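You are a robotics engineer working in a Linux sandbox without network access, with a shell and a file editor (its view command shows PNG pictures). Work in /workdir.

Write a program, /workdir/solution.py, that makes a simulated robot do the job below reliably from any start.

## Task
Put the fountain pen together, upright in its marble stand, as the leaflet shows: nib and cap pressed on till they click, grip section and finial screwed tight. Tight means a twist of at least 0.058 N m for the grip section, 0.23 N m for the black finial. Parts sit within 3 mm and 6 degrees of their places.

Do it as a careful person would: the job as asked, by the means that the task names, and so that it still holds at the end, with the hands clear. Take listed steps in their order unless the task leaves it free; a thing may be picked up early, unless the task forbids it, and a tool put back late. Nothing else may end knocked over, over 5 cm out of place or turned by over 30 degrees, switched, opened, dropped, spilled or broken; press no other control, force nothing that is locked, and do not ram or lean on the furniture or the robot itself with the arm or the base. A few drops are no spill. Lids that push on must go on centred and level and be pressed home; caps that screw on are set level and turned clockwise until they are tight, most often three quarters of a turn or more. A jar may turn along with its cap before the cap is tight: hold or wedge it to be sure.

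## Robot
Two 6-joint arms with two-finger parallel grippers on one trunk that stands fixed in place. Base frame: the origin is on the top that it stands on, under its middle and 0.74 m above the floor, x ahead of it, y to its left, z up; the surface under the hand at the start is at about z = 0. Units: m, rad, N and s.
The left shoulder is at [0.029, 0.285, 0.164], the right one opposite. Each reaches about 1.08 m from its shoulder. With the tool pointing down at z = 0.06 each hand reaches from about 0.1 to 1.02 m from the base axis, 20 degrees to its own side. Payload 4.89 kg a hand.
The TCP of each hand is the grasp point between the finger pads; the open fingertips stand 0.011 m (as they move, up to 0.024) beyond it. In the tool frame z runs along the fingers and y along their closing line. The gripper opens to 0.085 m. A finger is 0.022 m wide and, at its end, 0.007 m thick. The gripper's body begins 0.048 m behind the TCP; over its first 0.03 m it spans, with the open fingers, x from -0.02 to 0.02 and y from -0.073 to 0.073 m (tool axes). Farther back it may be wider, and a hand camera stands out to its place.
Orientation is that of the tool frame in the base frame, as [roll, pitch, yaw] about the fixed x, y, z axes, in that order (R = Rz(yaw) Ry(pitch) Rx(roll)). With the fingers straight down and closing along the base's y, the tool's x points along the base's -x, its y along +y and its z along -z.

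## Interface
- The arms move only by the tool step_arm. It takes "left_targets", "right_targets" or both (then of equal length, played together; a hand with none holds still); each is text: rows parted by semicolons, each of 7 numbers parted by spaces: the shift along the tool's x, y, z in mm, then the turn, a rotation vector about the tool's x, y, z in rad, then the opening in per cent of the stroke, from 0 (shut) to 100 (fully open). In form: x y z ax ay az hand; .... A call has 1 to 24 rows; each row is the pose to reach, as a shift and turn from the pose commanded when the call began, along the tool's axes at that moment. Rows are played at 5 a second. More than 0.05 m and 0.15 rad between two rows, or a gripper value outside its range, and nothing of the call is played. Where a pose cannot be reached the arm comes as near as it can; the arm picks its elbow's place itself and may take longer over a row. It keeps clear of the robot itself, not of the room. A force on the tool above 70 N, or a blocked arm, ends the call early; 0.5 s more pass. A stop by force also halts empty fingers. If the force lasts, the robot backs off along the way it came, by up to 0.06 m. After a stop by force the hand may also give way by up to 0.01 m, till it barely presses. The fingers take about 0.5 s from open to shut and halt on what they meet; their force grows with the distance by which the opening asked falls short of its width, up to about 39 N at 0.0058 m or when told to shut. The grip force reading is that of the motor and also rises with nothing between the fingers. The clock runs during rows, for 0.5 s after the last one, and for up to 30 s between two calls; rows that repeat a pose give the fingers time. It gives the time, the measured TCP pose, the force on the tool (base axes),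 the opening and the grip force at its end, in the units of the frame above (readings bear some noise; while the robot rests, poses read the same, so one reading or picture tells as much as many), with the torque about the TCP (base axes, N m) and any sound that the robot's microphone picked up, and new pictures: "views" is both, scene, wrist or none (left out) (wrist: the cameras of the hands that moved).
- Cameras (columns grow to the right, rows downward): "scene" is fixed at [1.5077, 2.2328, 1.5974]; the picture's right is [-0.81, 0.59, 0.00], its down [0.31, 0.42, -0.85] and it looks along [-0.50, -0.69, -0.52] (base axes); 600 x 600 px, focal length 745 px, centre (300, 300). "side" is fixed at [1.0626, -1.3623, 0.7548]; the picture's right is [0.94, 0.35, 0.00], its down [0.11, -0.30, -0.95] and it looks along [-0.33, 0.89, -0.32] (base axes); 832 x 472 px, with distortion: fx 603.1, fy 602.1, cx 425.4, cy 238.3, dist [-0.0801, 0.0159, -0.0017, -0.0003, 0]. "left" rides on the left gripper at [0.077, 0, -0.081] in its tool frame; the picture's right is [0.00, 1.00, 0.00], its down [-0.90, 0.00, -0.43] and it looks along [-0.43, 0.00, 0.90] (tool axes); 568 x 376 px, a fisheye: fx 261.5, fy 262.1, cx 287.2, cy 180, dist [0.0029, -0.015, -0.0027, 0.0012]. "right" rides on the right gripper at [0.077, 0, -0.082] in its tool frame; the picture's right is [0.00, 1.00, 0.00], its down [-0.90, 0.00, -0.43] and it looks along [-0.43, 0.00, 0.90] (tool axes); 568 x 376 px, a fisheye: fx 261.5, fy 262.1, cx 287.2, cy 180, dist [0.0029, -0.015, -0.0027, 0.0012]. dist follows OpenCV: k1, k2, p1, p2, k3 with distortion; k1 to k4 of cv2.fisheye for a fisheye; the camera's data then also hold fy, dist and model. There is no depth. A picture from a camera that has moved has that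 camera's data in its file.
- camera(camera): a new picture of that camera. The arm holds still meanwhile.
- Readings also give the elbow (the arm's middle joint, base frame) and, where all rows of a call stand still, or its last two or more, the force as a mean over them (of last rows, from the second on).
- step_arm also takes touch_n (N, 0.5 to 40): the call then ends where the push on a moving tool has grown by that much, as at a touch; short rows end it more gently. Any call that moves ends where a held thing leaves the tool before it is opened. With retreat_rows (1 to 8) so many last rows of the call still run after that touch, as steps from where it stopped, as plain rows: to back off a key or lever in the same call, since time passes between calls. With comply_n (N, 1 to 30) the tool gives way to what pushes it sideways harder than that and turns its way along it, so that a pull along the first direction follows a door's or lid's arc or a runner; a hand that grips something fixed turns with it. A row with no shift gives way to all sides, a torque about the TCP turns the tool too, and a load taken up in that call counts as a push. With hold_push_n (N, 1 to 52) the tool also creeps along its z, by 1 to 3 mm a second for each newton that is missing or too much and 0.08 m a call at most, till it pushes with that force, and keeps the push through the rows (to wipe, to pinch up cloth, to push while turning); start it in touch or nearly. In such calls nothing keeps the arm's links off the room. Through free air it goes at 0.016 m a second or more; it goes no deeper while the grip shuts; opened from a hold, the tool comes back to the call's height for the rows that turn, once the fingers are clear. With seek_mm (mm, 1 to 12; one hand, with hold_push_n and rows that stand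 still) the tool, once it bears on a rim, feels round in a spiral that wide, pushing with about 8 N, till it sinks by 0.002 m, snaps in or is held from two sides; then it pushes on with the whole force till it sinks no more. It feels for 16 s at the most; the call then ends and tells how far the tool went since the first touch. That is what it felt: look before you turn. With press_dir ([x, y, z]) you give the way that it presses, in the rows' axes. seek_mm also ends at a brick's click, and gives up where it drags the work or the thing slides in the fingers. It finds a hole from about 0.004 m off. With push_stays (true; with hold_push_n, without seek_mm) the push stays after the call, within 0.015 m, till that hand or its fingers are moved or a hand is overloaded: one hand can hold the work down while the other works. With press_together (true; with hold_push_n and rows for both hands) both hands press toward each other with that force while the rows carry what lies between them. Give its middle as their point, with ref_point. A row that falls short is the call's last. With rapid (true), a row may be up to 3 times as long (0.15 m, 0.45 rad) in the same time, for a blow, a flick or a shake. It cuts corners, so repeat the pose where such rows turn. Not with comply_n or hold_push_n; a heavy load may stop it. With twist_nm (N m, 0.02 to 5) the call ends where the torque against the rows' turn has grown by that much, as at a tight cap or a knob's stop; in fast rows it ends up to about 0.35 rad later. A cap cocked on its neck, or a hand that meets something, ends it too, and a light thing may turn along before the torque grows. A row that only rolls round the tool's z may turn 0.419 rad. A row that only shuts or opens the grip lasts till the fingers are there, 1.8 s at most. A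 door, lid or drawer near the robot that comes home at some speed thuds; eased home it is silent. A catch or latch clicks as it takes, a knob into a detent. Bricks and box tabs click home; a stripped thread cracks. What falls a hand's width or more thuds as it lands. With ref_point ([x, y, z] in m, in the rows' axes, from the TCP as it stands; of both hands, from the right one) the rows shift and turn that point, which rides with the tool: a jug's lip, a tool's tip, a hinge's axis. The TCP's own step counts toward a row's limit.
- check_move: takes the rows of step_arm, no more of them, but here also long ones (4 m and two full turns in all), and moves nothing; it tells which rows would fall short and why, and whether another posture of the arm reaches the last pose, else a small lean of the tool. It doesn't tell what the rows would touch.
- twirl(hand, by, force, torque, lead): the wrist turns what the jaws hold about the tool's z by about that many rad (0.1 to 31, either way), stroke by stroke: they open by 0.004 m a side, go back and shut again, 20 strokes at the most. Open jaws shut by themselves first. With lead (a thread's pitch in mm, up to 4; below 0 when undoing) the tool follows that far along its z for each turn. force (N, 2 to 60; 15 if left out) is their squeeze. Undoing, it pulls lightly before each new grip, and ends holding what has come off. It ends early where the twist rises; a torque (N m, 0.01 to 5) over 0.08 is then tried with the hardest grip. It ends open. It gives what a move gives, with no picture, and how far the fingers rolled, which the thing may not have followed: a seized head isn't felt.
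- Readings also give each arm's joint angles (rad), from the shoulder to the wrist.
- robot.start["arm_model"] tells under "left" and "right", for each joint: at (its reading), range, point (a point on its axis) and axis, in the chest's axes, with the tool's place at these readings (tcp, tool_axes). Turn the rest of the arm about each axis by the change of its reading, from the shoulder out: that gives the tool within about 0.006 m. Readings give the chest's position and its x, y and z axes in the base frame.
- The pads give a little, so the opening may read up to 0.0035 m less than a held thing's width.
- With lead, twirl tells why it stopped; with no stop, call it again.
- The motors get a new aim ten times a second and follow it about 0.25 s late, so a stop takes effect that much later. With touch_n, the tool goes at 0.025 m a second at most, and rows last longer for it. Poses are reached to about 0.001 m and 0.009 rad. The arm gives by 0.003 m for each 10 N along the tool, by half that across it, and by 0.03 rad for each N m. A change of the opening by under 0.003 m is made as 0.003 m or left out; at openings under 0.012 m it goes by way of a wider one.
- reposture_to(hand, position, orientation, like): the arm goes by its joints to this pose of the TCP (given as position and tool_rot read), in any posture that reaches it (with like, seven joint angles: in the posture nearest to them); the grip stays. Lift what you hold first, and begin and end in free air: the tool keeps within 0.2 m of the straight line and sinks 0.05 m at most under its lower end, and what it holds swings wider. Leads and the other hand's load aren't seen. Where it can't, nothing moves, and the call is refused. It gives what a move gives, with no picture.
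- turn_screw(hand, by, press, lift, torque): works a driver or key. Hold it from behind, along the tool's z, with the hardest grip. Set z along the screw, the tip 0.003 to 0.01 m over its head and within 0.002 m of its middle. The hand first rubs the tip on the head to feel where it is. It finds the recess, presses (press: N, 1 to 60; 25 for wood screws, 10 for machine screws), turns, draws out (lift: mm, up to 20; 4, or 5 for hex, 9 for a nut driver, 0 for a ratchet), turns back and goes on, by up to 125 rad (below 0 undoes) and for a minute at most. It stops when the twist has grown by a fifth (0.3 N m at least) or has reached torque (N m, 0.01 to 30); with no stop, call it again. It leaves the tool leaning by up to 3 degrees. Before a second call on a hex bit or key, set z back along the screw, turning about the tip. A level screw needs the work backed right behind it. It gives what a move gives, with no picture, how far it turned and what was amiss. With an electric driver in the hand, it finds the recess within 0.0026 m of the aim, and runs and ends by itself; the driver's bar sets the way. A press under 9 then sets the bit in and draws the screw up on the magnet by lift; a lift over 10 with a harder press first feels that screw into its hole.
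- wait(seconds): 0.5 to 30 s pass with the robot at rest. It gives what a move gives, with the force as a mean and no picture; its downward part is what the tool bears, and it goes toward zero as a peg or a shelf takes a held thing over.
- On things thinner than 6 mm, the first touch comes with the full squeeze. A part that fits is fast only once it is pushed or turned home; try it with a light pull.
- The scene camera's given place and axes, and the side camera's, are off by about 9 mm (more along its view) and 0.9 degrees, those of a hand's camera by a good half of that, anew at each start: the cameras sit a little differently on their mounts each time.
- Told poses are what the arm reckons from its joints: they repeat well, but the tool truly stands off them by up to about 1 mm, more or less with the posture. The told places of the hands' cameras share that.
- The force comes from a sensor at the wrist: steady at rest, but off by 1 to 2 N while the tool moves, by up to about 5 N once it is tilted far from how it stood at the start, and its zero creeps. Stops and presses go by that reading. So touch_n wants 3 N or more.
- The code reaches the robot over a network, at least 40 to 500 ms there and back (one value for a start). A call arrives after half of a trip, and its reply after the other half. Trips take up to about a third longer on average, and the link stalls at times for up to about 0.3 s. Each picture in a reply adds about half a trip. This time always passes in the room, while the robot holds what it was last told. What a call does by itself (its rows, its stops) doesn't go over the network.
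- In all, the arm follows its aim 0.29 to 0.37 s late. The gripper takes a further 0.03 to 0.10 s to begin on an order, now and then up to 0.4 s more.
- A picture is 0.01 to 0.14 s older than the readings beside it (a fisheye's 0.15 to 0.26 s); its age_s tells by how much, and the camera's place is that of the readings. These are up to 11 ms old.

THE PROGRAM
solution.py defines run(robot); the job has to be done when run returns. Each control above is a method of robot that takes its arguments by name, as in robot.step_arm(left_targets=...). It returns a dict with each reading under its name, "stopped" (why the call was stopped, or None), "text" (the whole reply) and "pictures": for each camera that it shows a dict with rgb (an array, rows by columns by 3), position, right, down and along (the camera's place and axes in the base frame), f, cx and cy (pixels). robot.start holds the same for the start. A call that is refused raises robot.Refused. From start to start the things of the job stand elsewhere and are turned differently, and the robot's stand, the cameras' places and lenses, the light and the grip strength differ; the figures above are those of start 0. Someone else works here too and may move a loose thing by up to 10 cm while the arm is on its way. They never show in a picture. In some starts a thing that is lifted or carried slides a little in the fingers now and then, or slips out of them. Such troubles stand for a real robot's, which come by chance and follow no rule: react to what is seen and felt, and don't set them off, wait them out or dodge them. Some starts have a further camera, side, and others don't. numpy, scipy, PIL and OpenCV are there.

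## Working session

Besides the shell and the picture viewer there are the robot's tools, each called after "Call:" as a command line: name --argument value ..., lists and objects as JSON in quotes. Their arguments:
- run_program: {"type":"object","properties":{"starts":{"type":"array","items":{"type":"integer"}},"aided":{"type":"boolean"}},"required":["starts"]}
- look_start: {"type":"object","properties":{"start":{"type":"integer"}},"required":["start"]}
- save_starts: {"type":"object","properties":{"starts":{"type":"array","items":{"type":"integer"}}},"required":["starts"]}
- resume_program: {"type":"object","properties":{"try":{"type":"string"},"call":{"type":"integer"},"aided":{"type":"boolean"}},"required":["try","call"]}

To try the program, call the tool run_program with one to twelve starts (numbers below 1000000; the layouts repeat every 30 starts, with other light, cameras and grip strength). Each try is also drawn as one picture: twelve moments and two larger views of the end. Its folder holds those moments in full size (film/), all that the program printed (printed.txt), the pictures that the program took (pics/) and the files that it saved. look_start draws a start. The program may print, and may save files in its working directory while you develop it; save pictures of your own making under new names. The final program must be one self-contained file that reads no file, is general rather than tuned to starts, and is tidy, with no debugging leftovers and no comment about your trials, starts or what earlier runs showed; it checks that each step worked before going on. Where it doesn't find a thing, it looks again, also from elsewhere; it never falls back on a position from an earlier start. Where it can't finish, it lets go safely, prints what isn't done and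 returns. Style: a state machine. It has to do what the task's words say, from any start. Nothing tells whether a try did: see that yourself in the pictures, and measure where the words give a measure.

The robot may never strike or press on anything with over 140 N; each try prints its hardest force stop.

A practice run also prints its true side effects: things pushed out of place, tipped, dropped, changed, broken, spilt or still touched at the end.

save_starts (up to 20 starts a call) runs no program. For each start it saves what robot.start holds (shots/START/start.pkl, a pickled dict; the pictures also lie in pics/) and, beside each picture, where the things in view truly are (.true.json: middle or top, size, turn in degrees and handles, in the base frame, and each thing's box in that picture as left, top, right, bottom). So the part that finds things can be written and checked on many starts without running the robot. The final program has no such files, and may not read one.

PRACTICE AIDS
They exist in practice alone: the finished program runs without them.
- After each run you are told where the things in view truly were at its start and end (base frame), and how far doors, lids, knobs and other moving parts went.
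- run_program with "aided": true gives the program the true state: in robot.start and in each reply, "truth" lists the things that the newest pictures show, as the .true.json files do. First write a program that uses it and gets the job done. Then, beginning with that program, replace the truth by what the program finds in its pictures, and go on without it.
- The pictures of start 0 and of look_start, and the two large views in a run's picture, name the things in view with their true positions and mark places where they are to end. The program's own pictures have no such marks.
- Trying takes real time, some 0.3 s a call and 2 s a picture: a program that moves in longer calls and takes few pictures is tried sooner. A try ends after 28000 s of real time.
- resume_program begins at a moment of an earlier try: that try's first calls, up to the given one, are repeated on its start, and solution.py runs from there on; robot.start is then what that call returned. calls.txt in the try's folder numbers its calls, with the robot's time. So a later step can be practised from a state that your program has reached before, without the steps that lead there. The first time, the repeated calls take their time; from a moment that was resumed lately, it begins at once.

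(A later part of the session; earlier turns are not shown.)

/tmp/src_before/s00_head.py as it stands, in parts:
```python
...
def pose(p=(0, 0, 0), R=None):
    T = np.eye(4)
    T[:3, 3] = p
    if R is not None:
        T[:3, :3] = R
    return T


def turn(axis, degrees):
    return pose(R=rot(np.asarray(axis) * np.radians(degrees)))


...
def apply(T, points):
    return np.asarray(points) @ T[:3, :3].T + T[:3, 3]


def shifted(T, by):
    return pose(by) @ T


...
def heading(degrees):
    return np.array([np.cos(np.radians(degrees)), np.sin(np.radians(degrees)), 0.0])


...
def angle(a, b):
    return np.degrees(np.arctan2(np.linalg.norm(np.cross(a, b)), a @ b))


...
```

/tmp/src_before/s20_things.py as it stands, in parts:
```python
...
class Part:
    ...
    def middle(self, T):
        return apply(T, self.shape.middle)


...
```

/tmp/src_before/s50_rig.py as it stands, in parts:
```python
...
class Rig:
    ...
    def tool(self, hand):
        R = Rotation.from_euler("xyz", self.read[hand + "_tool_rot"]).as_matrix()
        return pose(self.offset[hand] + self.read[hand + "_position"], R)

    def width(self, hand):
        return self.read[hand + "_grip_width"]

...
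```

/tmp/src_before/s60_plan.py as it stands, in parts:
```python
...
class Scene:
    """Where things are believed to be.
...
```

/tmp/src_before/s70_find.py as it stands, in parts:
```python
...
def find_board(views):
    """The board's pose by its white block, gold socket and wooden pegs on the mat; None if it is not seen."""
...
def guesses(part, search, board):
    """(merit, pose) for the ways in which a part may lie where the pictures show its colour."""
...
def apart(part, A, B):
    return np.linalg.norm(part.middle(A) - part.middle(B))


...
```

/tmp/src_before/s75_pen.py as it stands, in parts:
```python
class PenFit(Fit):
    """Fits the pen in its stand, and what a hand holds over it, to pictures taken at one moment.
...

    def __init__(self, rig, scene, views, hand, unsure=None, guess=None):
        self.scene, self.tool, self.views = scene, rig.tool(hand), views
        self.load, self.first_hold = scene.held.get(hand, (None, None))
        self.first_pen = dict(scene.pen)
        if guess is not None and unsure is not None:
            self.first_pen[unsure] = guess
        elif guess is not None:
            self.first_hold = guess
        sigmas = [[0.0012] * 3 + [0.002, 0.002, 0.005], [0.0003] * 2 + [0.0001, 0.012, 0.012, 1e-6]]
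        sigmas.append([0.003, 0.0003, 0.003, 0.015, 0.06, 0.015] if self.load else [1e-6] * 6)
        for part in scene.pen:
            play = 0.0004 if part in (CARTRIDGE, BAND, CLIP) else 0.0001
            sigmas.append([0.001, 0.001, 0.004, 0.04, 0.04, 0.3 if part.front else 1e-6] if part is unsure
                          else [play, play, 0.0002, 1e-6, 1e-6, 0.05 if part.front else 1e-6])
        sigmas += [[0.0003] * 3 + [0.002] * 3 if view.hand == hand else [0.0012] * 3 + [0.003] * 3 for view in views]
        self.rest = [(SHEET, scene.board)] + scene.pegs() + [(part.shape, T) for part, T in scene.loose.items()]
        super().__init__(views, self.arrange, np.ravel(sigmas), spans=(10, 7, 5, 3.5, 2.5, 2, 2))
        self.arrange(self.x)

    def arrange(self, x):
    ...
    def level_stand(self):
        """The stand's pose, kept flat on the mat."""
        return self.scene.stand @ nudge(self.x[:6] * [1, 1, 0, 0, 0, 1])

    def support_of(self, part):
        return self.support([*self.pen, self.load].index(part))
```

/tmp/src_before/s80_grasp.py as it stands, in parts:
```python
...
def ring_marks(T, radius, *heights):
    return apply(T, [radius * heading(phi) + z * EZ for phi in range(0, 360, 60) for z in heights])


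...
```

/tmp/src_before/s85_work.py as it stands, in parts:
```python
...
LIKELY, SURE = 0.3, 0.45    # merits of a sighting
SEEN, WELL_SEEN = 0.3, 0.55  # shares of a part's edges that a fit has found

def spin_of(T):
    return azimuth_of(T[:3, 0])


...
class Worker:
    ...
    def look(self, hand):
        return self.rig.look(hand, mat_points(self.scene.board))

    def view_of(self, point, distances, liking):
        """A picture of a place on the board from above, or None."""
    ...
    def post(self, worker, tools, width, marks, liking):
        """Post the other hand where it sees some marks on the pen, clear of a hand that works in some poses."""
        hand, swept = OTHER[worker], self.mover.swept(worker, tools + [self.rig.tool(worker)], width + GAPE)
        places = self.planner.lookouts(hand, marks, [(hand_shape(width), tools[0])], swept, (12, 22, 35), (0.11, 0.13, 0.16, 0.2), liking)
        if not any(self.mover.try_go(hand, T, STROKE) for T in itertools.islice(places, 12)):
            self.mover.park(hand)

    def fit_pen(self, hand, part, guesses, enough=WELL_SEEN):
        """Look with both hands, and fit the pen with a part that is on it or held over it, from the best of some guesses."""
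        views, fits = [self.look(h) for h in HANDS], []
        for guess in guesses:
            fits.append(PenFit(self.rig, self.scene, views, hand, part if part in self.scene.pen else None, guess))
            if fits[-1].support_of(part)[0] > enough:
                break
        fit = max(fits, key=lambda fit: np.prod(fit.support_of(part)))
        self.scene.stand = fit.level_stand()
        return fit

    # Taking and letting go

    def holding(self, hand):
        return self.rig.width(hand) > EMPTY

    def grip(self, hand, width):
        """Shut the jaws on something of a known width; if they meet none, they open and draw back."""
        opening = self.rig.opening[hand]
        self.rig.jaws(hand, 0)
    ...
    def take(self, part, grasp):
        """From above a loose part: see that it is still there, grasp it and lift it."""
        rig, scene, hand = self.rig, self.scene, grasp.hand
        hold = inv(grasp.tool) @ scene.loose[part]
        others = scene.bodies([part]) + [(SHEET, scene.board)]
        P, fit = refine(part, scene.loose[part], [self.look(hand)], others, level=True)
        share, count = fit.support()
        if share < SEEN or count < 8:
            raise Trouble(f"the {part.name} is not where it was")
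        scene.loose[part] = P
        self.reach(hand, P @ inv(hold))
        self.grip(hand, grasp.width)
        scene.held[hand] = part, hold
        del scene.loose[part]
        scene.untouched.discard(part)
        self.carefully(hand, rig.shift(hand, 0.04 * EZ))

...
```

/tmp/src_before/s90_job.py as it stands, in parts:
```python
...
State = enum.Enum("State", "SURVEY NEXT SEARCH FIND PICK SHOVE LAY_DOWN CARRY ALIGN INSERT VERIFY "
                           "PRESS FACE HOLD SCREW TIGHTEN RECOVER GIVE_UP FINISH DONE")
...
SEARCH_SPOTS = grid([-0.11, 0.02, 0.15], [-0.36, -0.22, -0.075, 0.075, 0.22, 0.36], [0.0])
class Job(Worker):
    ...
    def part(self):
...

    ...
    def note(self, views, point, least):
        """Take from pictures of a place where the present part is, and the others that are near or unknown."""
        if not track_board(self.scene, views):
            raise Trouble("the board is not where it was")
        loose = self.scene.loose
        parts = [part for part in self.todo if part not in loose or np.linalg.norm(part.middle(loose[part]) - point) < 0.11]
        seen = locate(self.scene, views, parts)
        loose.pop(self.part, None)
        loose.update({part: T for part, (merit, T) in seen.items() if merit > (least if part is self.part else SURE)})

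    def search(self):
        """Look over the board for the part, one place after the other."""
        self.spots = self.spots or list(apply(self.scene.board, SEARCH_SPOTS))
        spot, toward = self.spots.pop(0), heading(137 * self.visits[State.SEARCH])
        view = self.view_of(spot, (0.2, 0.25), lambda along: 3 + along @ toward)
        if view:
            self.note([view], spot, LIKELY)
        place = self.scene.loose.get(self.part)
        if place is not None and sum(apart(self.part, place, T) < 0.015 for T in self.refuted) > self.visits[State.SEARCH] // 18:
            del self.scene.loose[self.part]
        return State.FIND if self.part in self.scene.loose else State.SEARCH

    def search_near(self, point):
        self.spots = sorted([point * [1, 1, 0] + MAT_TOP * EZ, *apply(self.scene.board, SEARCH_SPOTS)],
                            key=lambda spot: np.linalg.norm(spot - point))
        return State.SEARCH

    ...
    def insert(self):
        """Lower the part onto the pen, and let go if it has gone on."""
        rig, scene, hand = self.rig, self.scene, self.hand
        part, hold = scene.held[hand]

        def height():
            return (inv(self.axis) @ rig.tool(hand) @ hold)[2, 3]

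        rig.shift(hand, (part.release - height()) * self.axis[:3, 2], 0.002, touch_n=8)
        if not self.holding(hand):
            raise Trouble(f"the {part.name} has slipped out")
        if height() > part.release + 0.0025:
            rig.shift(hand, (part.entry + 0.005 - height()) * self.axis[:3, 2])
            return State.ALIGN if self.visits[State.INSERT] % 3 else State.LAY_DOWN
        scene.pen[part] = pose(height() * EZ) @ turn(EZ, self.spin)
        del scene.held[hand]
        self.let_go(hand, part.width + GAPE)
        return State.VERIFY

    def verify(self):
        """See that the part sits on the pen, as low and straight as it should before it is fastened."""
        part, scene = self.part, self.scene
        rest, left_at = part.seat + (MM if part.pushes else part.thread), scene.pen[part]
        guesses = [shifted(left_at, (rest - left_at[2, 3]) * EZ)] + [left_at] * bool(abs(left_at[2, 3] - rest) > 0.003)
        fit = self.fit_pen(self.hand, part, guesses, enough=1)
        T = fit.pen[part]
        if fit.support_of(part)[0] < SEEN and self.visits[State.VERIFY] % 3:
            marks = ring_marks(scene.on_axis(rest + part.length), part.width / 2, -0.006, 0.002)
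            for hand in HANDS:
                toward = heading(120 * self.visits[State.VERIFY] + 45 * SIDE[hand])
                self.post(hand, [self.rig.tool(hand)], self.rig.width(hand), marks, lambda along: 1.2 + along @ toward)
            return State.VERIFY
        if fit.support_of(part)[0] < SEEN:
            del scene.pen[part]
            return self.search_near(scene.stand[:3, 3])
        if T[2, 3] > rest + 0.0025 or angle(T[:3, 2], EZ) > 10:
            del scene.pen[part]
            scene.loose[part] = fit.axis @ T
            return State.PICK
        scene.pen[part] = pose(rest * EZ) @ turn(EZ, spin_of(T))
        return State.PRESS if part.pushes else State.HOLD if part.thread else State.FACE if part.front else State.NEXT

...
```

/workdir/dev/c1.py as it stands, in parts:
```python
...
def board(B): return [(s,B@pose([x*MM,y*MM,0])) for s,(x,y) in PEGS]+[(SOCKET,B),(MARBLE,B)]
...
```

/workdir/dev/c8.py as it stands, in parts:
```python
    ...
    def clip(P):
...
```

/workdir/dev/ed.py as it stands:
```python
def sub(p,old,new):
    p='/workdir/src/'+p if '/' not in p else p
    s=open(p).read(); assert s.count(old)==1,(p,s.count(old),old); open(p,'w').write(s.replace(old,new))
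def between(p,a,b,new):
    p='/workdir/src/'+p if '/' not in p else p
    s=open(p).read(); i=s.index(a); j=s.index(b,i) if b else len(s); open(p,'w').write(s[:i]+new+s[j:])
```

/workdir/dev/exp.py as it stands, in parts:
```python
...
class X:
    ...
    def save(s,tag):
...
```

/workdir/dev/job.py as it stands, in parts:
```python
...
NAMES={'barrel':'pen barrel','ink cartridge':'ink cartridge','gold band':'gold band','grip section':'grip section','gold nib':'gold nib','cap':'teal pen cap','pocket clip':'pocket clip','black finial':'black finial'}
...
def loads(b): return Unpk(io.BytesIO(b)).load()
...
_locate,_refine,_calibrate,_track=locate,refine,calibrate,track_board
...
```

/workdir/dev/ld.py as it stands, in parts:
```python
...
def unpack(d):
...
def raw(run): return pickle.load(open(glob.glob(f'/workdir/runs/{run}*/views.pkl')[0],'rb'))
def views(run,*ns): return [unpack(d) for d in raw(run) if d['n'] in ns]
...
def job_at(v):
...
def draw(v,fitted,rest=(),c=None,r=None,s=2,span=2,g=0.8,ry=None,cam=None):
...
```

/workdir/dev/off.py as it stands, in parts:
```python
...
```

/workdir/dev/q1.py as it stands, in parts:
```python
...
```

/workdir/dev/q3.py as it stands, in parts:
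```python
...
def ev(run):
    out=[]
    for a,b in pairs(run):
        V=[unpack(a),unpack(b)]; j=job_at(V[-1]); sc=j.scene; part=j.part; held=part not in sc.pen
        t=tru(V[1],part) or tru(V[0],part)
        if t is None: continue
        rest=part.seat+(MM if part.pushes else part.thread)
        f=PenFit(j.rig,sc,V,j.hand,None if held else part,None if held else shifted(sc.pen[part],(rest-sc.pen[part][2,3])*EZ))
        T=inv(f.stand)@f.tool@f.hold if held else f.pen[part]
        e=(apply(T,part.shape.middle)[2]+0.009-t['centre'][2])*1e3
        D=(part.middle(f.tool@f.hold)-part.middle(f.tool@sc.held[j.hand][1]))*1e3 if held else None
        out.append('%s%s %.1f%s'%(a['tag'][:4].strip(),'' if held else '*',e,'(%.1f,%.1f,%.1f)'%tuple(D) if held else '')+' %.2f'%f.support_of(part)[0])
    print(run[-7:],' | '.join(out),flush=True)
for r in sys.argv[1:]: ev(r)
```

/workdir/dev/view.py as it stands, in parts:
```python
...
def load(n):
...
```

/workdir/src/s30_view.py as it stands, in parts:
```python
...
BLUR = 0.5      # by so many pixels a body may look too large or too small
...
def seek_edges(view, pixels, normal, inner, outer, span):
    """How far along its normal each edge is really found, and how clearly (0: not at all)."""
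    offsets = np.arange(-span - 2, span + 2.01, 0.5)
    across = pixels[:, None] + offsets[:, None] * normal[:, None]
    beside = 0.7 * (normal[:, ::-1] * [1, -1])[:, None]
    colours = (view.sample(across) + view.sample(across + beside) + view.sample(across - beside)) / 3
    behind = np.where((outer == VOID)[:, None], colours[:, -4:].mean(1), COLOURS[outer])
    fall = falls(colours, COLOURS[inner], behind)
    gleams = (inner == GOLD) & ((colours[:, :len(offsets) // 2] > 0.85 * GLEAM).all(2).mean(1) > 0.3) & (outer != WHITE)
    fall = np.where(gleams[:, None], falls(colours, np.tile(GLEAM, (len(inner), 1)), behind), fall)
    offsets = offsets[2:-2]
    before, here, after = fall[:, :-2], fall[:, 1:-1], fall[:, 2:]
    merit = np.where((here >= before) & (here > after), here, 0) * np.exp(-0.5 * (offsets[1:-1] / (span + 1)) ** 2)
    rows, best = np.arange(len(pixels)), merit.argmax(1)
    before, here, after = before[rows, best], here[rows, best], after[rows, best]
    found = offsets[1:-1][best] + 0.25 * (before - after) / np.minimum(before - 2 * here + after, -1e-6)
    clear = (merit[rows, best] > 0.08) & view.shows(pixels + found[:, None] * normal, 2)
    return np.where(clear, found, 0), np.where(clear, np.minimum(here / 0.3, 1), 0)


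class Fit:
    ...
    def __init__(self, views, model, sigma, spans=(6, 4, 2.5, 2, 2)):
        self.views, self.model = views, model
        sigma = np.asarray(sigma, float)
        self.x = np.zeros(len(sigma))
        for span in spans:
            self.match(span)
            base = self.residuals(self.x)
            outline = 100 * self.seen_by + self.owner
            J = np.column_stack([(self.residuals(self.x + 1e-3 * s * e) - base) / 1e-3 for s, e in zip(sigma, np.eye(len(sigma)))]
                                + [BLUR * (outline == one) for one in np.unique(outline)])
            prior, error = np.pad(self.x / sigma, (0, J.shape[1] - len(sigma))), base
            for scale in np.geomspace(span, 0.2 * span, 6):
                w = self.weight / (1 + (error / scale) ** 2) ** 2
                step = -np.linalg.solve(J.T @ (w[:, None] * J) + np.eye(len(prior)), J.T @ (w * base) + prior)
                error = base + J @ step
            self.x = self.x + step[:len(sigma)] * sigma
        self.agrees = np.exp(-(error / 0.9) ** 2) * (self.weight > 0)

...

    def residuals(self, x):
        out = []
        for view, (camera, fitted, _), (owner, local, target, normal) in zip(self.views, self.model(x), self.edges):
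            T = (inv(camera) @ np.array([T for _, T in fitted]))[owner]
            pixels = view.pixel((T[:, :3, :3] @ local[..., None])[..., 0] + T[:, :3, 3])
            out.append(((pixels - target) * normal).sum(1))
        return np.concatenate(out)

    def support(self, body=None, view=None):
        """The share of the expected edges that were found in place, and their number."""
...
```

```bash
cd /workdir/dev && cat > /tmp/e.py <<'EOF'
from ed import *
sub('s30_view.py','''            outline = 100 * self.seen_by + self.owner
            J = np.column_stack([(self.residuals(self.x + 1e-3 * s * e) - base) / 1e-3 for s, e in zip(sigma, np.eye(len(sigma)))]
                                + [BLUR * (outline == one) for one in np.unique(outline)])
''','''            J = np.column_stack([(self.residuals(self.x + 1e-3 * s * e) - base) / 1e-3 for s, e in zip(sigma, np.eye(len(sigma)))]
                                + list(self.illusions()))
''')
sub('s30_view.py','''    def residuals(self, x):''','''    def illusions(self):
        """How the residuals change where a body looks thicker or larger in one picture than it is."""
        pixels, normal = (np.vstack([edges[i] for edges in self.edges]) for i in (2, 3))
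        outline = 100 * self.seen_by + self.owner
        for own in outline == np.unique(outline)[:, None]:
            outward = pixels - pixels[own].mean(0)
            yield BLUR * own
            yield BLUR * own * (outward * normal).sum(1) / np.sqrt((outward[own] ** 2).sum(1).mean() + 1)

    def residuals(self, x):''')
EOF
PYTHONPATH=. python /tmp/e.py; python q3.py 026_start0 031_start22 > /tmp/a.txt & python q3.py 031_start1 031_start7 031_start13 027_start21 027_start25 027_start4 > /tmp/b.txt; python q1.py; wait; cat /tmp/a.txt /tmp/b.txt
```

```text
031_start13 93 [ -0.6   1.  124.6] 0.78/84 [0.135, 0.141]
031_start13 97 [  0.5  -0.8 116.7] 0.78/75 [0.127, 0.134]
031_start7 79 [ 0.1  0.1 43.8] 0.48/16 [0.047, 0.12]
_start0 rrel -0.9(-0.5,0.1,-0.5) 0.72 | rrel* -1.6 0.78 | idge 0.1(-0.0,-0.3,-0.2) 0.68 | idge* 0.4 0.50 | band -0.8(0.5,-0.1,-1.1) 0.86 | band* -1.1 0.80 | tion -0.1(0.0,-0.0,-0.8) 0.90 | tion* 0.2 0.81 | nib -0.6(0.5,0.7,-0.7) 0.72 | nib* -0.6 0.86 | cap 0.5(-0.8,-0.4,-0.6) 0.91 | cap* 0.0 0.80 | clip -0.1(-0.2,-0.1,1.5) 0.71 | clip* -0.8 0.98 | nial 0.1(-0.5,0.1,0.4) 0.87 | nial* -0.0 0.77
start22 rrel -1.1(0.2,0.1,-0.6) 0.74 | rrel* -1.3 0.78 | idge 0.2(-0.4,-0.2,0.5) 0.67 | idge* 0.3 0.62 | band -0.6(-0.2,0.2,1.4) 0.81 | band* -1.0 0.93 | tion 0.3(0.1,0.2,0.0) 0.78 | tion* -0.0 0.82 | nib 0.3(0.0,-0.2,-0.4) 0.65 | nib* -0.4 0.71 | cap -0.0(0.6,0.9,0.0) 0.79 | cap* -0.1 0.81 | clip 0.2(-0.2,1.0,0.5) 0.69 | clip* -0.7 0.86 | nial 0.2(-0.2,-0.3,0.8) 0.85 | nial* -0.2 0.72
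_start1 rrel -0.7(-0.0,-0.1,0.1) 0.65 | rrel* -1.7 0.73 | idge 1.0(0.6,0.4,0.7) 0.64 | idge* -0.8 0.53
_start7 rrel -0.6(-0.5,-0.5,-0.6) 0.75 | rrel* -1.7 0.78 | idge 0.1(-0.2,-0.1,0.8) 0.68 | idge* 5.3 0.48
start13 rrel 0.0(1.9,-0.0,-1.0) 0.56 | rrel* -1.7 0.81 | idge 0.8(-0.1,0.2,0.3) 0.67 | idge* -0.7 0.68 | band -1.4(-0.7,0.6,-1.9) 0.78
start21 clip -0.5(-1.2,-3.0,-1.0) 0.60
start25 clip -0.7(1.8,-1.6,-0.3) 0.81
_start4 clip -0.7(0.6,0.2,0.4) 0.67
```

```bash
cd /workdir/dev && grep "fit #" ../runs/031_start13/log.txt | head -3 | cut -c1-150; cat > /tmp/q.py <<'EOF'
__name__='x'; exec(open('/workdir/dev/q1.py').read())
n=[d['n'] for d in raw('031_start13') if d['tag']=='rrel ALIGN'][1]
V=views('031_start13',n-1,n); j=job_at(V[-1]); f=PenFit(j.rig,j.scene,V,j.hand); print((f.x.reshape(-1,6)*1e3).round(1),[['%.2f/%d'%f.support(b,v) for b in range(3)] for v in range(2)])
c=apply(f.axis,0.075*EZ)
Image.fromarray(np.hstack([draw(v,fitted,rest,c=c,r=120,s=3,cam=cam) for v,(cam,fitted,rest) in zip(V,f.arrange(f.x))])).save('../tmp/a.png')
EOF
python /tmp/q.py
```

```text
  fit #36 0.73/115 all 0.78 [ 0.1  0.5 66. ] tilt 0.9 spin 0 dhold [-0.5 -0.3 -1.8] 1 st [-0.6 -0.1] TRUE z67 t0 y0.0
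  fit #40 0.76/119 all 0.80 [-0.1  0.7 57.3] tilt 0.4 spin -0 dhold [ 0.1 -0.1 -0.1] 0 st [0.2 0. ] TRUE z58 t1 y-1.0
  fit #51 0.81/130 all 0.80 [-0.1  0.2 25.2] tilt 0.1 spin -0  st [ 0.  -0.2] TRUE z26 t0 y-1.0
[[-0.6  0.   0.6 -0.1  0.1 -0.4]
 [ 0.   0.   0.   0.   0.   0. ]
 [-2.6 -0.   1.   1.7 87.3 -0.1]
 [-0.3 -0.4 -0.6  0.9  0.3  0. ]
 [-0.   0.   0.  -0.5 -0.2  0.2]] [['0.37/22', '0.68/47', '0.80/90'], ['0.70/62', '0.94/27', '0.89/113']]
```

View /workdir/tmp/a.png

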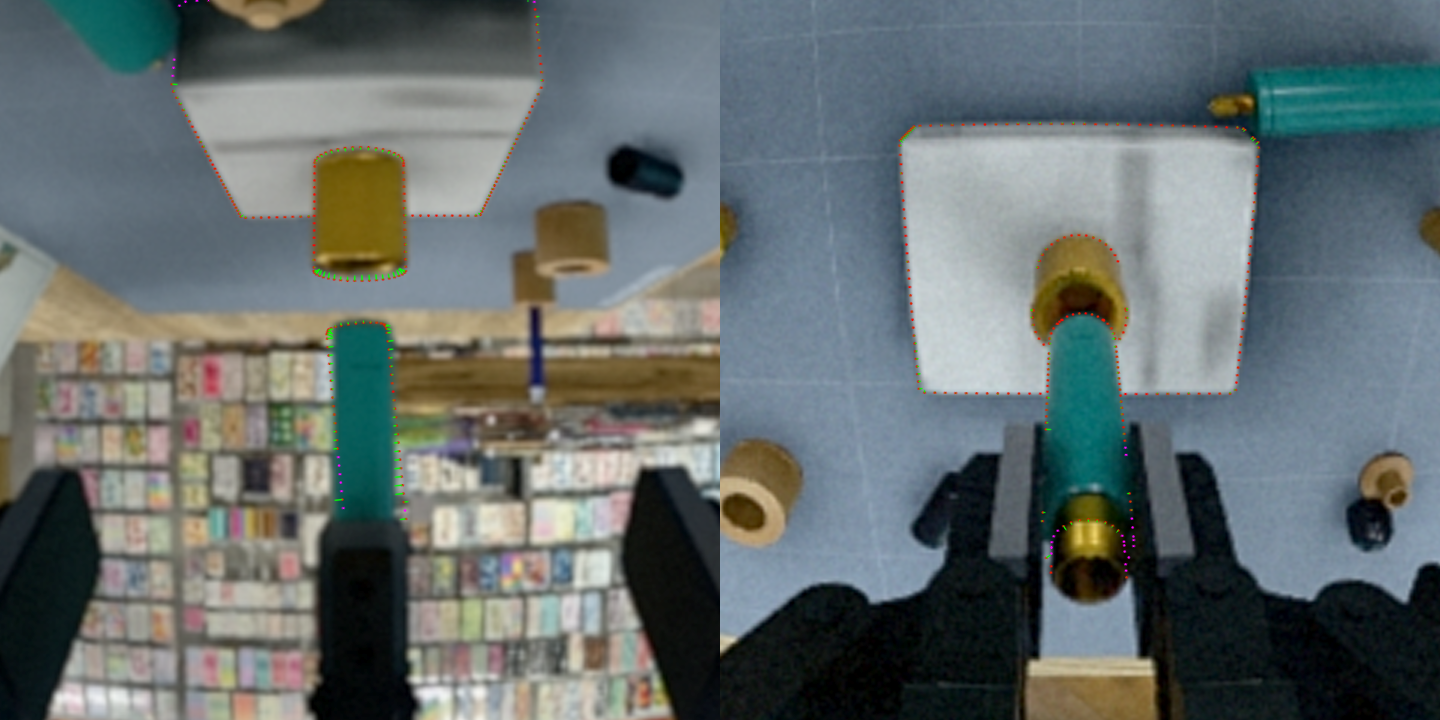

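```bash
cd /workdir/dev && cat > /tmp/e.py <<'EOF'
from ed import *
sub('s30_view.py','''    rows, best = np.arange(len(pixels)), merit.argmax(1)
''','''    column, row = np.moveaxis(np.clip(across + 0.5, 0, view.size - 1).astype(int), -1, 0)
    like = view.maps[inner[:, None], row, column] * (outer == VOID)[:, None]
    rows, best = np.arange(len(pixels)), (merit * (0.25 + np.maximum(like[:, :-6] - like[:, 6:], 0))).argmax(1)
''')
EOF
PYTHONPATH=. python /tmp/e.py; python q3.py 026_start0 031_start22 > /tmp/a.txt & python q3.py 031_start1 031_start7 031_start13 027_start21 027_start25 027_start4 > /tmp/b.txt; python q1.py; wait; cat /tmp/a.txt /tmp/b.txt; cat off.py | sed -n 5,30p; ls ../runs | head -40 | tr '\n' ' '
```

```text
031_start13 93 [ -0.6   1.  124.6] 0.78/84 [0.135, 0.141]
031_start13 97 [  0.5  -0.8 116.7] 0.78/75 [0.127, 0.134]
031_start7 79 [ 0.1  0.1 43.8] 0.48/16 [0.047, 0.12]
_start0 rrel -0.9(-0.5,0.1,-0.5) 0.72 | rrel* -1.6 0.76 | idge 0.1(-0.0,-0.3,-0.2) 0.68 | idge* 0.4 0.50 | band -0.8(0.5,-0.1,-1.1) 0.86 | band* -1.1 0.80 | tion -0.1(0.0,-0.0,-0.8) 0.90 | tion* 0.2 0.81 | nib -0.4(0.5,0.8,-0.6) 0.73 | nib* -0.5 0.86 | cap 0.4(-0.7,-0.4,-0.6) 0.91 | cap* 0.0 0.80 | clip -0.1(-0.2,-0.1,1.5) 0.71 | clip* -0.8 0.98 | nial 0.1(-0.5,0.1,0.3) 0.87 | nial* -0.0 0.77
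start22 rrel -1.1(0.2,0.1,-0.6) 0.74 | rrel* -1.3 0.78 | idge 0.2(-0.4,-0.2,0.5) 0.67 | idge* 0.3 0.62 | band -0.6(-0.2,0.2,1.4) 0.81 | band* -1.0 0.93 | tion 0.3(0.1,0.2,0.0) 0.76 | tion* -0.0 0.81 | nib 0.4(0.0,-0.3,-0.4) 0.68 | nib* -0.4 0.71 | cap -0.0(0.6,0.9,0.0) 0.79 | cap* -0.1 0.79 | clip 0.2(-0.2,0.9,0.5) 0.69 | clip* -0.7 0.86 | nial 0.1(-0.2,-0.3,0.8) 0.85 | nial* -0.2 0.74
_start1 rrel -0.7(-0.0,-0.1,0.0) 0.64 | rrel* -1.7 0.73 | idge 1.0(0.6,0.4,0.7) 0.64 | idge* -0.8 0.53
_start7 rrel -0.6(-0.5,-0.5,-0.6) 0.75 | rrel* -1.7 0.78 | idge 0.1(-0.2,-0.1,0.7) 0.69 | idge* 5.3 0.48
start13 rrel 0.0(1.9,-0.0,-1.0) 0.56 | rrel* -1.7 0.80 | idge 0.8(-0.1,0.2,0.3) 0.67 | idge* -0.7 0.68 | band -1.4(-0.7,0.6,-1.8) 0.78
start21 clip -0.5(-1.2,-3.0,-1.0) 0.61
start25 clip -0.7(1.8,-1.6,-0.3) 0.82
_start4 clip -0.7(0.6,0.2,0.4) 0.67
    d={}
    for f in glob.glob(f'/workdir/shots/{s%30}/pics/*.true.json'):
        for t in json.load(open(f))['things']: d[t['name']]=t
    return d
def unpack(d):
    v=View.__new__(View); v.__dict__.update(d); v.tools=dict(v.tools); v.rgb=v.rgb.astype(np.float32); v.develop(v.grey); return v
class FakeRig:
    def __init__(s): s.offset={h:np.zeros(3) for h in HANDS}; s.mount={h:MOUNT for h in HANDS}
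def survey(path):
    V=[unpack(d) for d in pickle.load(open(path+'/views.pkl','rb'))][:10]
    scene=Scene(); scene.board=find_board(V[:2]); rig=FakeRig(); calibrate(rig,scene,V)
    scene.loose={p:scene.board@p.holder for p in PARTS if p.holder is not None}
    return V,scene,rig
003_start4 004_start0 005_start0 006_start20 007_start0 008_start0 008_start20 009_start13 009_start19 009_start21 009_start25 009_start4 009_start8 010_start0 011_start0 012_start0 013_start0 014_start0 015_start0 016_start0 017_start0 018_start0 019_start0 020_start0 021_start0 022_start0 023_start0 024_start0 025_start0 026_start0 027_start21 027_start25 027_start29 027_start4 028_start29 029_start0 030_start0 031_start1 031_start13 031_start22 
```

```bash
cd /workdir/dev && cat > /tmp/q.py <<'EOF'
__name__='x'; exec(open('/workdir/dev/q1.py').read())
n=[d['n'] for d in raw('031_start13') if d['tag']=='rrel ALIGN'][1]
V=views('031_start13',n-1,n); j=job_at(V[-1])
m=Fit.match; ims=[]
def match(s,span):
    print(span,(s.x[:30].reshape(-1,6)[[0,2,3]]*1e3).round(1).ravel()); m(s,span)
    if span in(10,5):
      c=apply(s.axis,0.09*EZ); ims.append(np.hstack([draw(v,fitted,rest,c=c,r=60,ry=80,s=3,cam=cam,span=span) for v,(cam,fitted,rest) in zip(V,s.arrange(s.x))]))
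Fit.match=match
f=PenFit(j.rig,j.scene,V,j.hand)
Image.fromarray(np.hstack(ims)).save('../tmp/a.png')
EOF
python /tmp/q.py
```

```text
10 [0. 0. 0. 0. 0. 0. 0. 0. 0. 0. 0. 0. 0. 0. 0. 0. 0. 0.]
7 [-0.3 -0.1  0.4  0.4  0.6  0.1 -1.4 -0.1  0.3  2.5 41.1  0.  -0.1  0.2 -1.9 -0.1  0.9 -1.3]
5 [-0.4 -0.1  0.5  0.3  0.3 -0.2 -1.8 -0.1  0.3  2.8 56.3 -0.1 -0.1  0.2 -2.   0.1  0.9 -1.5]
3.5 [-0.4 -0.1  0.4  0.1  0.3 -0.1 -2.1 -0.1  0.6  3.  67.6 -0.1 -0.2  0.  -1.6  0.5  0.8 -0.7]
2.5 [-0.5  0.   0.3 -0.1  0.2 -0.1 -2.3 -0.1  0.9  2.  75.  -0.1 -0.2 -0.1 -1.1  0.9  0.6 -0.2]
2 [-0.5  0.   0.4 -0.2  0.1 -0.3 -2.4 -0.   1.   1.7 82.  -0.1 -0.2 -0.2 -0.8  0.9  0.5 -0. ]
2 [-0.6  0.   0.5 -0.1  0.1 -0.5 -2.6 -0.   1.   1.8 86.9 -0.1 -0.2 -0.3 -0.6  0.9  0.4 -0. ]
```

View /workdir/tmp/a.png

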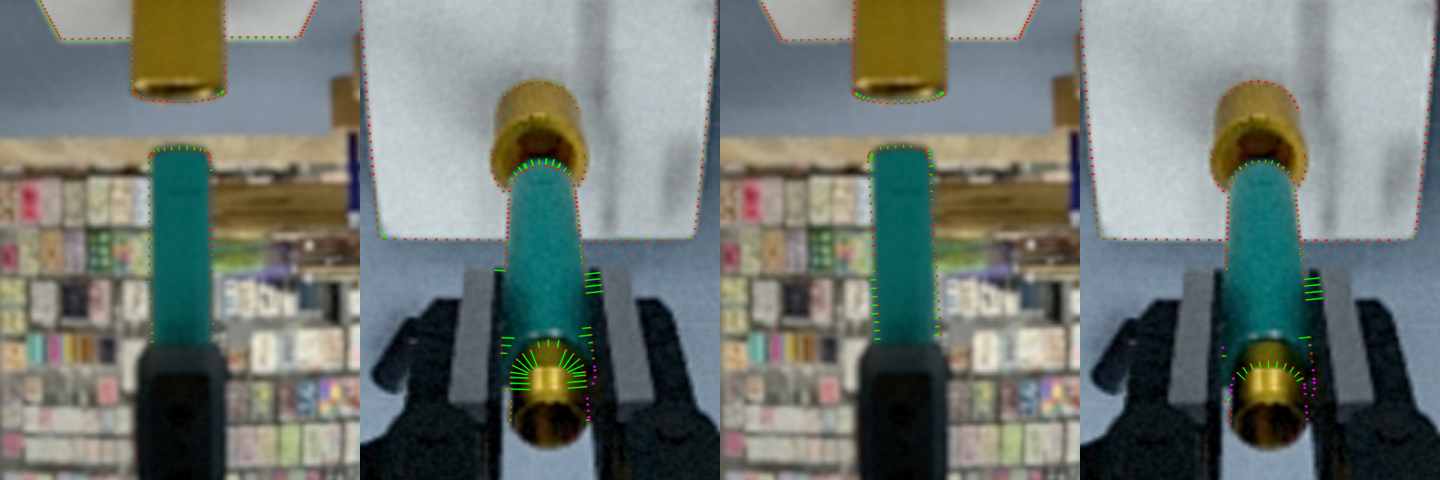

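```bash
cd /workdir/dev && cat > /tmp/e.py <<'EOF'
from ed import *
sub('s30_view.py','''    like = view.maps[inner[:, None], row, column] * (outer == VOID)[:, None]
''','''    like = view.maps[inner[:, None], row, column]
''')
EOF
PYTHONPATH=. python /tmp/e.py; python q3.py 026_start0 031_start22 > /tmp/a.txt & python q3.py 031_start1 031_start7 031_start13 027_start21 027_start25 027_start4 > /tmp/b.txt; python /tmp/q.py; wait; cat /tmp/a.txt /tmp/b.txt
```

```text
10 [0. 0. 0. 0. 0. 0. 0. 0. 0. 0. 0. 0. 0. 0. 0. 0. 0. 0.]
7 [ 0.1 -0.1  0.4  0.3 -0.2  0.6 -1.3 -0.1  0.9  2.4 33.1  0.   0.1  0.1 -1.6 -0.2  1.4  0.7]
5 [-0.2 -0.1  0.7  0.3  0.2  0.2 -1.8 -0.1  0.5  2.1 51.7 -0.  -0.   0.2 -1.9 -0.1  1.2 -1.1]
3.5 [-0.3 -0.   0.5  0.1  0.2  0.4 -2.1 -0.1  0.6  2.1 67.7 -0.1 -0.1  0.1 -1.6  0.3  1.  -0.7]
2.5 [-0.4  0.   0.3 -0.1  0.1  0.3 -2.3 -0.1  0.9  2.1 76.4 -0.1 -0.1 -0.1 -1.1  0.8  0.8 -0.2]
2 [-0.5  0.   0.4 -0.2  0.1 -0.2 -2.5 -0.   1.   2.  82.9 -0.1 -0.2 -0.2 -0.8  0.9  0.5 -0. ]
2 [-0.6  0.   0.6 -0.1  0.1 -0.5 -2.6 -0.   1.   1.8 86.6 -0.1 -0.2 -0.3 -0.6  0.8  0.4 -0. ]
_start0 rrel -0.9(-0.5,0.1,-0.5) 0.72 | rrel* -1.6 0.76 | idge 0.2(-0.0,-0.4,-0.2) 0.68 | idge* 0.5 0.45 | band -1.0(0.5,-0.1,-1.2) 0.86 | band* -1.1 0.80 | tion -0.1(0.0,-0.0,-0.8) 0.90 | tion* 0.2 0.81 | nib -0.6(0.5,0.7,-0.7) 0.73 | nib* -0.5 0.86 | cap 0.4(-0.7,-0.4,-0.6) 0.91 | cap* 0.0 0.81 | clip -0.1(-0.2,-0.1,1.5) 0.71 | clip* -0.8 0.97 | nial 0.1(-0.5,0.1,0.3) 0.87 | nial* -0.0 0.77
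start22 rrel -1.1(0.2,0.1,-0.5) 0.74 | rrel* -1.3 0.78 | idge 0.4(-0.4,-0.2,0.6) 0.67 | idge* -0.9 0.67 | band -0.6(-0.2,0.2,1.4) 0.80 | band* -1.0 0.90 | tion 0.3(0.1,0.2,0.1) 0.76 | tion* -0.0 0.81 | nib 0.3(0.0,-0.2,-0.4) 0.71 | nib* -0.3 0.71 | cap -0.0(0.6,0.9,0.0) 0.79 | cap* -0.1 0.79 | clip 0.2(-0.2,1.0,0.5) 0.69 | clip* -0.7 0.86 | nial 0.2(-0.2,-0.3,0.8) 0.85 | nial* -0.2 0.74
_start1 rrel -0.7(-0.0,-0.1,0.0) 0.64 | rrel* -1.7 0.74 | idge 1.0(0.6,0.4,0.7) 0.65 | idge* -0.8 0.56
_start7 rrel -0.9(-0.4,-0.3,-1.0) 0.75 | rrel* -1.8 0.78 | idge 0.1(-0.2,-0.1,0.7) 0.70 | idge* 5.3 0.49
start13 rrel 0.0(1.9,-0.0,-1.0) 0.55 | rrel* -1.7 0.81 | idge 0.8(-0.2,0.2,0.3) 0.68 | idge* -0.7 0.68 | band -0.4(-0.3,0.2,-1.1) 0.84
start21 clip -0.5(-1.2,-3.0,-1.0) 0.61
start25 clip -0.7(1.8,-1.6,-0.3) 0.81
_start4 clip -0.7(0.6,0.2,0.4) 0.67
```

```bash
cd /workdir/dev && cat > /tmp/e.py <<'EOF'
from ed import *
sub('s75_pen.py','def __init__(self, rig, scene, views, hand, unsure=None, guess=None):','def __init__(self, rig, scene, views, hand, unsure, guess, spans):')
sub('s75_pen.py','spans=(10, 7, 5, 3.5, 2.5, 2, 2))','spans)')
sub('s75_pen.py','''        if guess is not None and unsure is not None:
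            self.first_pen[unsure] = guess
        elif guess is not None:
            self.first_hold = guess
''','''        if unsure is None:
            self.first_hold = guess
        else:
            self.first_pen[unsure] = guess
''')
between('s85_work.py','    def fit_pen(','    # Taking and letting go','''    def best_fit(self, views, hand, part, guesses, enough):
        """Fit the pen with a part that is on it or held over it, from the best of some guesses."""
        fits = []
        for guess in guesses:
            fits += [PenFit(self.rig, self.scene, views, hand, part if part in self.scene.pen else None, guess, spans)
                     for spans in ((4, 3, 2.5, 2, 2), (10, 7, 5, 3.5, 2.5, 2, 2))]
            best = max(fits, key=lambda fit: np.prod(fit.support_of(part)) * fit.support()[0])
            if best.support_of(part)[0] > enough:
                break
        return best

    def fit_pen(self, hand, part, guesses, enough=WELL_SEEN):
        """Look with both hands, and make that fit."""
        fit = self.best_fit([self.look(h) for h in HANDS], hand, part, guesses, enough)
        self.scene.stand = fit.level_stand()
        return fit

''')
sub('s85_work.py','SEEN, WELL_SEEN = 0.3, 0.55','SEEN, WELL_SEEN = 0.3, 0.6')
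EOF
PYTHONPATH=. python /tmp/e.py; sed -i 's/        f=PenFit(j.rig,sc,V,j.hand,None if held else part,None if held else shifted(sc.pen\[part\],(rest-sc.pen\[part\]\[2,3\])\*EZ))/        f=j.best_fit(V,j.hand,part,[sc.held[j.hand][1] if held else shifted(sc.pen[part],(rest-sc.pen[part][2,3])*EZ)],1)/' q3.py
python - <<'EOF'
s=open('q3.py').read()
s=s.replace("    print(run[-7:]","""        if not held and part is not FINIAL:
            sc.pen[part]=pose(part.seat*EZ)@turn(EZ,spin_of(f.pen[part])); nx=PARTS[PARTS.index(part)+1]; r=nx.seat+(MM if nx.pushes else nx.thread); sc.pen[nx]=pose(r*EZ)
            f=j.best_fit(V,j.hand,nx,[sc.pen[nx]],1); out.append('ABSENT %s %.2f/%d dz%.0f'%(nx.name[-4:],*f.support_of(nx),(f.pen[nx][2,3]-r)*1e3))
    print(run[-7:]""")
open('q3.py','w').write(s)
EOF
python q3.py 026_start0 031_start22 > /tmp/a.txt & python q3.py 031_start1 031_start7 031_start13  > /tmp/b.txt; wait; cat /tmp/a.txt /tmp/b.txt
```

```text
_start0 rrel -0.9(-0.5,0.1,-0.5) 0.72 | rrel* -1.6 0.76 | ABSENT idge 0.25/6 dz-0 | idge 0.2(-0.0,-0.4,-0.2) 0.68 | idge* 0.5 0.45 | ABSENT band 0.21/17 dz2 | band -1.0(0.5,-0.1,-1.2) 0.86 | band* -1.0 0.80 | ABSENT tion 0.17/23 dz2 | tion -0.1(0.0,-0.0,-0.8) 0.90 | tion* 0.2 0.81 | ABSENT  nib 0.20/33 dz2 | nib -0.6(0.5,0.7,-0.7) 0.73 | nib* -0.5 0.86 | ABSENT cap 0.11/27 dz0 | cap 0.4(-0.7,-0.4,-0.6) 0.91 | cap* 0.0 0.81 | ABSENT clip 0.16/24 dz2 | clip -0.1(-0.3,-0.2,1.6) 0.71 | clip* -0.8 0.98 | ABSENT nial 0.13/12 dz1 | nial 0.1(-0.5,0.1,0.3) 0.87 | nial* -0.0 0.77
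start22 rrel -1.1(0.2,0.1,-0.5) 0.74 | rrel* -1.3 0.78 | ABSENT idge 0.23/5 dz-1 | idge 0.4(-0.4,-0.2,0.6) 0.67 | idge* -0.9 0.67 | ABSENT band 0.20/17 dz1 | band -0.6(-0.2,0.2,1.4) 0.80 | band* -1.0 0.90 | ABSENT tion 0.13/19 dz4 | tion 0.3(0.1,0.2,0.1) 0.76 | tion* -0.0 0.81 | ABSENT  nib 0.23/24 dz1 | nib 0.3(0.0,-0.2,-0.4) 0.71 | nib* -0.3 0.71 | ABSENT cap 0.19/31 dz6 | cap -0.0(0.6,0.9,0.0) 0.79 | cap* -0.1 0.79 | ABSENT clip 0.35/48 dz-0 | clip 0.2(-0.2,1.0,0.5) 0.69 | clip* -0.7 0.86 | ABSENT nial 0.17/13 dz3 | nial 0.2(-0.2,-0.3,0.8) 0.85 | nial* -0.2 0.74
_start1 rrel -0.7(-0.0,-0.1,0.0) 0.64 | rrel* -1.7 0.74 | ABSENT idge 0.32/6 dz-0 | idge 1.0(0.6,0.4,0.7) 0.65 | idge* -0.8 0.56 | ABSENT band 0.23/17 dz0
_start7 rrel -0.9(-0.4,-0.3,-1.0) 0.75 | rrel* -1.8 0.78 | ABSENT idge 0.32/7 dz0 | idge 0.1(-0.2,-0.1,0.7) 0.70 | idge* 5.3 0.49 | ABSENT band 0.27/17 dz1
start13 rrel -1.8(0.2,-0.0,-2.8) 0.72 | rrel* -1.7 0.81 | ABSENT idge 0.19/5 dz-0 | idge 0.8(-0.2,0.2,0.3) 0.68 | idge* -0.7 0.68 | ABSENT band 0.21/13 dz0 | band -0.4(-0.3,0.2,-1.1) 0.84
```

```bash
cd /workdir/dev && cat > /tmp/e.py <<'EOF'
from ed import *
sub('s85_work.py','SEEN, WELL_SEEN = 0.3, 0.6','GLIMPSED, SEEN, WELL_SEEN = 0.3, 0.41, 0.6')
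sub('s85_work.py','if share < SEEN or count < 8','if share < GLIMPSED or count < 8')
sub('s90_job.py','''        """Take from pictures of a place where the present part is, and the others that are near or unknown."""''',
'''        """Take from pictures of a place where the present part is, and the others that are near or unknown.

        Gives the merit of the present part's sighting."""''')
sub('s90_job.py','''(least if part is self.part else SURE)})
''','''(least if part is self.part else SURE)})
        return seen.get(self.part, [0])[0]
''')
between('s90_job.py','    def search(self):','    def search_near(','''    def search(self):
        """Look over the board for the part, one place after the other; now and then on the pen, if it has been there."""
        part, loose, visits = self.part, self.scene.loose, self.visits[State.SEARCH]
        if self.visits[State.VERIFY] and visits % 20 == 7:
            self.scene.pen[part] = pose(part.release * EZ)
            return State.VERIFY
        self.spots = self.spots or list(apply(self.scene.board, SEARCH_SPOTS))
        spot, toward = self.spots.pop(0), heading(137 * visits)
        view = self.view_of(spot, (0.2, 0.25), lambda along: 3 + along @ toward)
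        merit = self.note([view], spot, LIKELY) if view else 0
        if part in loose and merit < SURE and sum(apart(part, loose[part], T) < 0.015 for T in self.refuted) > visits // 18:
            del loose[part]
        return State.FIND if part in loose else State.SEARCH

''')
sub('s90_job.py','''        if height() > part.release + 0.0025:
''','''        if height() > max(part.release + 0.0025, (part.entry - 0.005) * (self.visits[State.INSERT] > 1)):
''')
sub('s90_job.py','''"""Lower the part onto the pen, and let go if it has gone on."""''','''"""Lower the part onto the pen, and let go if it has gone on; at a later try, if it just can't fall off."""''')
between('s90_job.py','''        T = fit.pen[part]
        if fit.support_of(part)[0] < SEEN and''','''        scene.pen[part] = pose(rest * EZ) @ turn(EZ, spin_of(T))''','''        T, seen = fit.pen[part], fit.support_of(part)[0] > SEEN
        if not seen or T[2, 3] > rest + max(0.0025, (part.release - part.seat) / 2) or angle(T[:3, 2], EZ) > 10:
            if self.visits[State.VERIFY] % 3:
                self.surround(part, 120 * self.visits[State.VERIFY])
                return State.VERIFY
            del scene.pen[part]
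            if not seen:
                return self.search_near(scene.stand[:3, 3])
            scene.loose[part] = fit.axis @ T
            return State.PICK
''')
sub('s85_work.py','''    def best_fit(''','''    def surround(self, part, azimuth):
        """Post both hands where they see a part on the pen, looking about along an azimuth."""
        marks = ring_marks(self.scene.stand @ self.scene.pen[part], part.width / 2, part.length - 0.006, part.length + 0.002)
        for hand in HANDS:
            toward = heading(azimuth + 45 * SIDE[hand])
            self.post(hand, [self.rig.tool(hand)], self.rig.width(hand), marks, lambda along: 1.2 + along @ toward)

    def best_fit(''')
EOF
PYTHONPATH=. python /tmp/e.py; cat > q4.py <<'EOF'
"""survey replay: merits and errors"""
exec(open('/workdir/dev/ld.py').read())
import sys,json
def truth(s):
    d={}
    for f in glob.glob(f'/workdir/shots/{s%30}/pics/*.true.json'):
        for t in json.load(open(f))['things']: d[t['name']]=t
    return d
class FakeRig:
    def __init__(s): s.offset={h:np.zeros(3) for h in HANDS}; s.mount={h:MOUNT for h in HANDS}
for run in sys.argv[1:]:
    D=raw(run)[:10]; V=[unpack(d) for d in D]; tr=truth(int(run.split('start')[1]))
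    if 'snap' in D[0]:
        last=loads(raw(run)[10]['snap'])['rig']
        for v in V: v.tools[v.hand]=shifted(v.tools[v.hand],-last['offset'][v.hand]*0); v.T=v.tools[v.hand]@MOUNT
    sc=Scene(); sc.board=sc.stand=find_board(V[:2]); rig=FakeRig(); f=_calibrate(rig,sc,V)
    sc.loose={p:sc.board@p.holder for p in PARTS if p.holder is not None}
    seen=_locate(sc,V,PARTS)
    print(run,'%.2f'%f.support()[0],(sc.board[:2,3]*1e3).round(1),[(rig.offset[h]*1e3).round(1) for h in HANDS],' '.join('%s %.2f(%.0f)'%(p.name[-4:],m,1e3*np.linalg.norm(p.middle(T)[:2]-tr[NAMES[p.name]]['centre'][:2])) for p,(m,T) in seen.items()),flush=True)
EOF
python q4.py 009_start13 009_start19 009_start21 031_start1 031_start7 > /tmp/a.txt & python q4.py 009_start25 009_start4 009_start8 031_start13 031_start22 > /tmp/b.txt; wait; cat /tmp/a.txt /tmp/b.txt; grep -h -A2 SURVEY ../runs/031*/log.txt | grep -v "SURVEY\|--"
```

```text
009_start13 0.85 [505.1  99.5] [array([-0. , -0.2, -0. ]), array([ 0.1,  0.2, -0. ])] band 0.89(1) rrel 0.88(0) tion 0.86(0) cap 0.81(0) idge 0.80(0) clip 0.78(0) nial 0.76(0)  nib 0.20(326)
009_start19 0.83 [455.2 -99.7] [array([-0. ,  0.1,  0.2]), array([-0.1, -0.1, -0.3])] rrel 0.97(1) nial 0.91(0) band 0.89(1) idge 0.87(0) cap 0.81(0) clip 0.68(1)  nib 0.59(1) tion 0.35(214)
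009_start21 0.85 [454.9  -0.4] [array([ 0.3, -0.3,  0.2]), array([-0.3,  0.3, -0.2])] nial 0.91(0) tion 0.86(0) rrel 0.83(0) cap 0.83(1) idge 0.80(0) band 0.77(0)  nib 0.71(0) clip 0.61(0)
031_start1 0.84 [505.8 -50.3] [array([-0.5, -0.1, -0. ]), array([0.5, 0. , 0. ])] nial 0.92(1) cap 0.86(1) tion 0.82(1) rrel 0.80(0) idge 0.75(1)  nib 0.74(1) band 0.73(1) clip 0.69(1)
031_start7 0.83 [455.   99.6] [array([-0.2, -0.1, -0.1]), array([ 0.1,  0. , -0. ])] nial 0.92(0) rrel 0.91(0) tion 0.88(1) clip 0.87(0) idge 0.85(0) cap 0.81(0) band 0.77(1)  nib 0.74(0)
009_start25 0.86 [455.3  49.8] [array([-0.1, -0.3,  0.2]), array([ 0.1,  0.2, -0.1])] idge 0.92(0) nial 0.88(1) cap 0.87(1) band 0.82(1) rrel 0.81(0)  nib 0.78(0) tion 0.78(0) clip 0.77(1)
009_start4 0.84 [505.1  49.7] [array([ 0.1, -0.5,  0.1]), array([-0.2,  0.5, -0.2])] cap 0.90(1) nial 0.89(0) rrel 0.77(0) tion 0.77(0) idge 0.77(0) band 0.67(0)  nib 0.66(0) clip 0.38(5)
009_start8 0.86 [505.5  99.7] [array([-0. , -0.2,  0.1]), array([0. , 0.2, 0. ])] nial 0.91(0) tion 0.85(1) idge 0.85(1) cap 0.84(1) rrel 0.81(0)  nib 0.81(1) band 0.80(1) clip 0.60(0)
031_start13 0.86 [505.2  99.6] [array([-0.1, -0.2,  0.1]), array([ 0.1,  0.2, -0.1])] band 0.88(0) tion 0.86(0) rrel 0.86(0) idge 0.83(0) cap 0.83(0) nial 0.81(0) clip 0.76(0)  nib 0.39(1)
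031_start22 0.84 [454.8   0.4] [array([-0.3, -0.1, -0.1]), array([0.2, 0.1, 0.1])] rrel 0.94(1) tion 0.89(1) nial 0.86(0) cap 0.86(0) idge 0.84(1) clip 0.79(0) band 0.78(1)  nib 0.73(1)
  cal 0.80 n10 [ 0.5058 -0.0504] off [-0.5 -0.1 -0.2] [ 0.5  0.  -0.1]
  seen nial 0.85(1), cap 0.77(0), rrel 0.74(0), tion 0.74(2),  nib 0.72(1), clip 0.71(1), idge 0.68(1), band 0.52(0)
  cal 0.83 n10 [0.5052 0.0996] off [-0.2 -0.2 -0. ] [ 0.2  0.2 -0.3]
  seen rrel 0.87(0), tion 0.85(0), idge 0.82(0), nial 0.80(0), cap 0.76(0), clip 0.72(0), band 0.71(1),  nib 0.40(2)
  cal 0.82 n10 [0.4548 0.0003] off [-0.3 -0.1 -0.2] [ 0.2  0.1 -0.1]
  seen rrel 0.91(1), tion 0.86(1), nial 0.85(0), idge 0.82(1), cap 0.80(0), clip 0.76(1),  nib 0.74(1), band 0.55(1)
  cal 0.81 n10 [0.455  0.0996] off [-0.2 -0.1 -0.3] [ 0.1  0.1 -0.2]
  seen nial 0.89(0), rrel 0.88(0), tion 0.85(1), clip 0.84(0), idge 0.83(0),  nib 0.75(0), band 0.71(1), cap 0.64(0)
```

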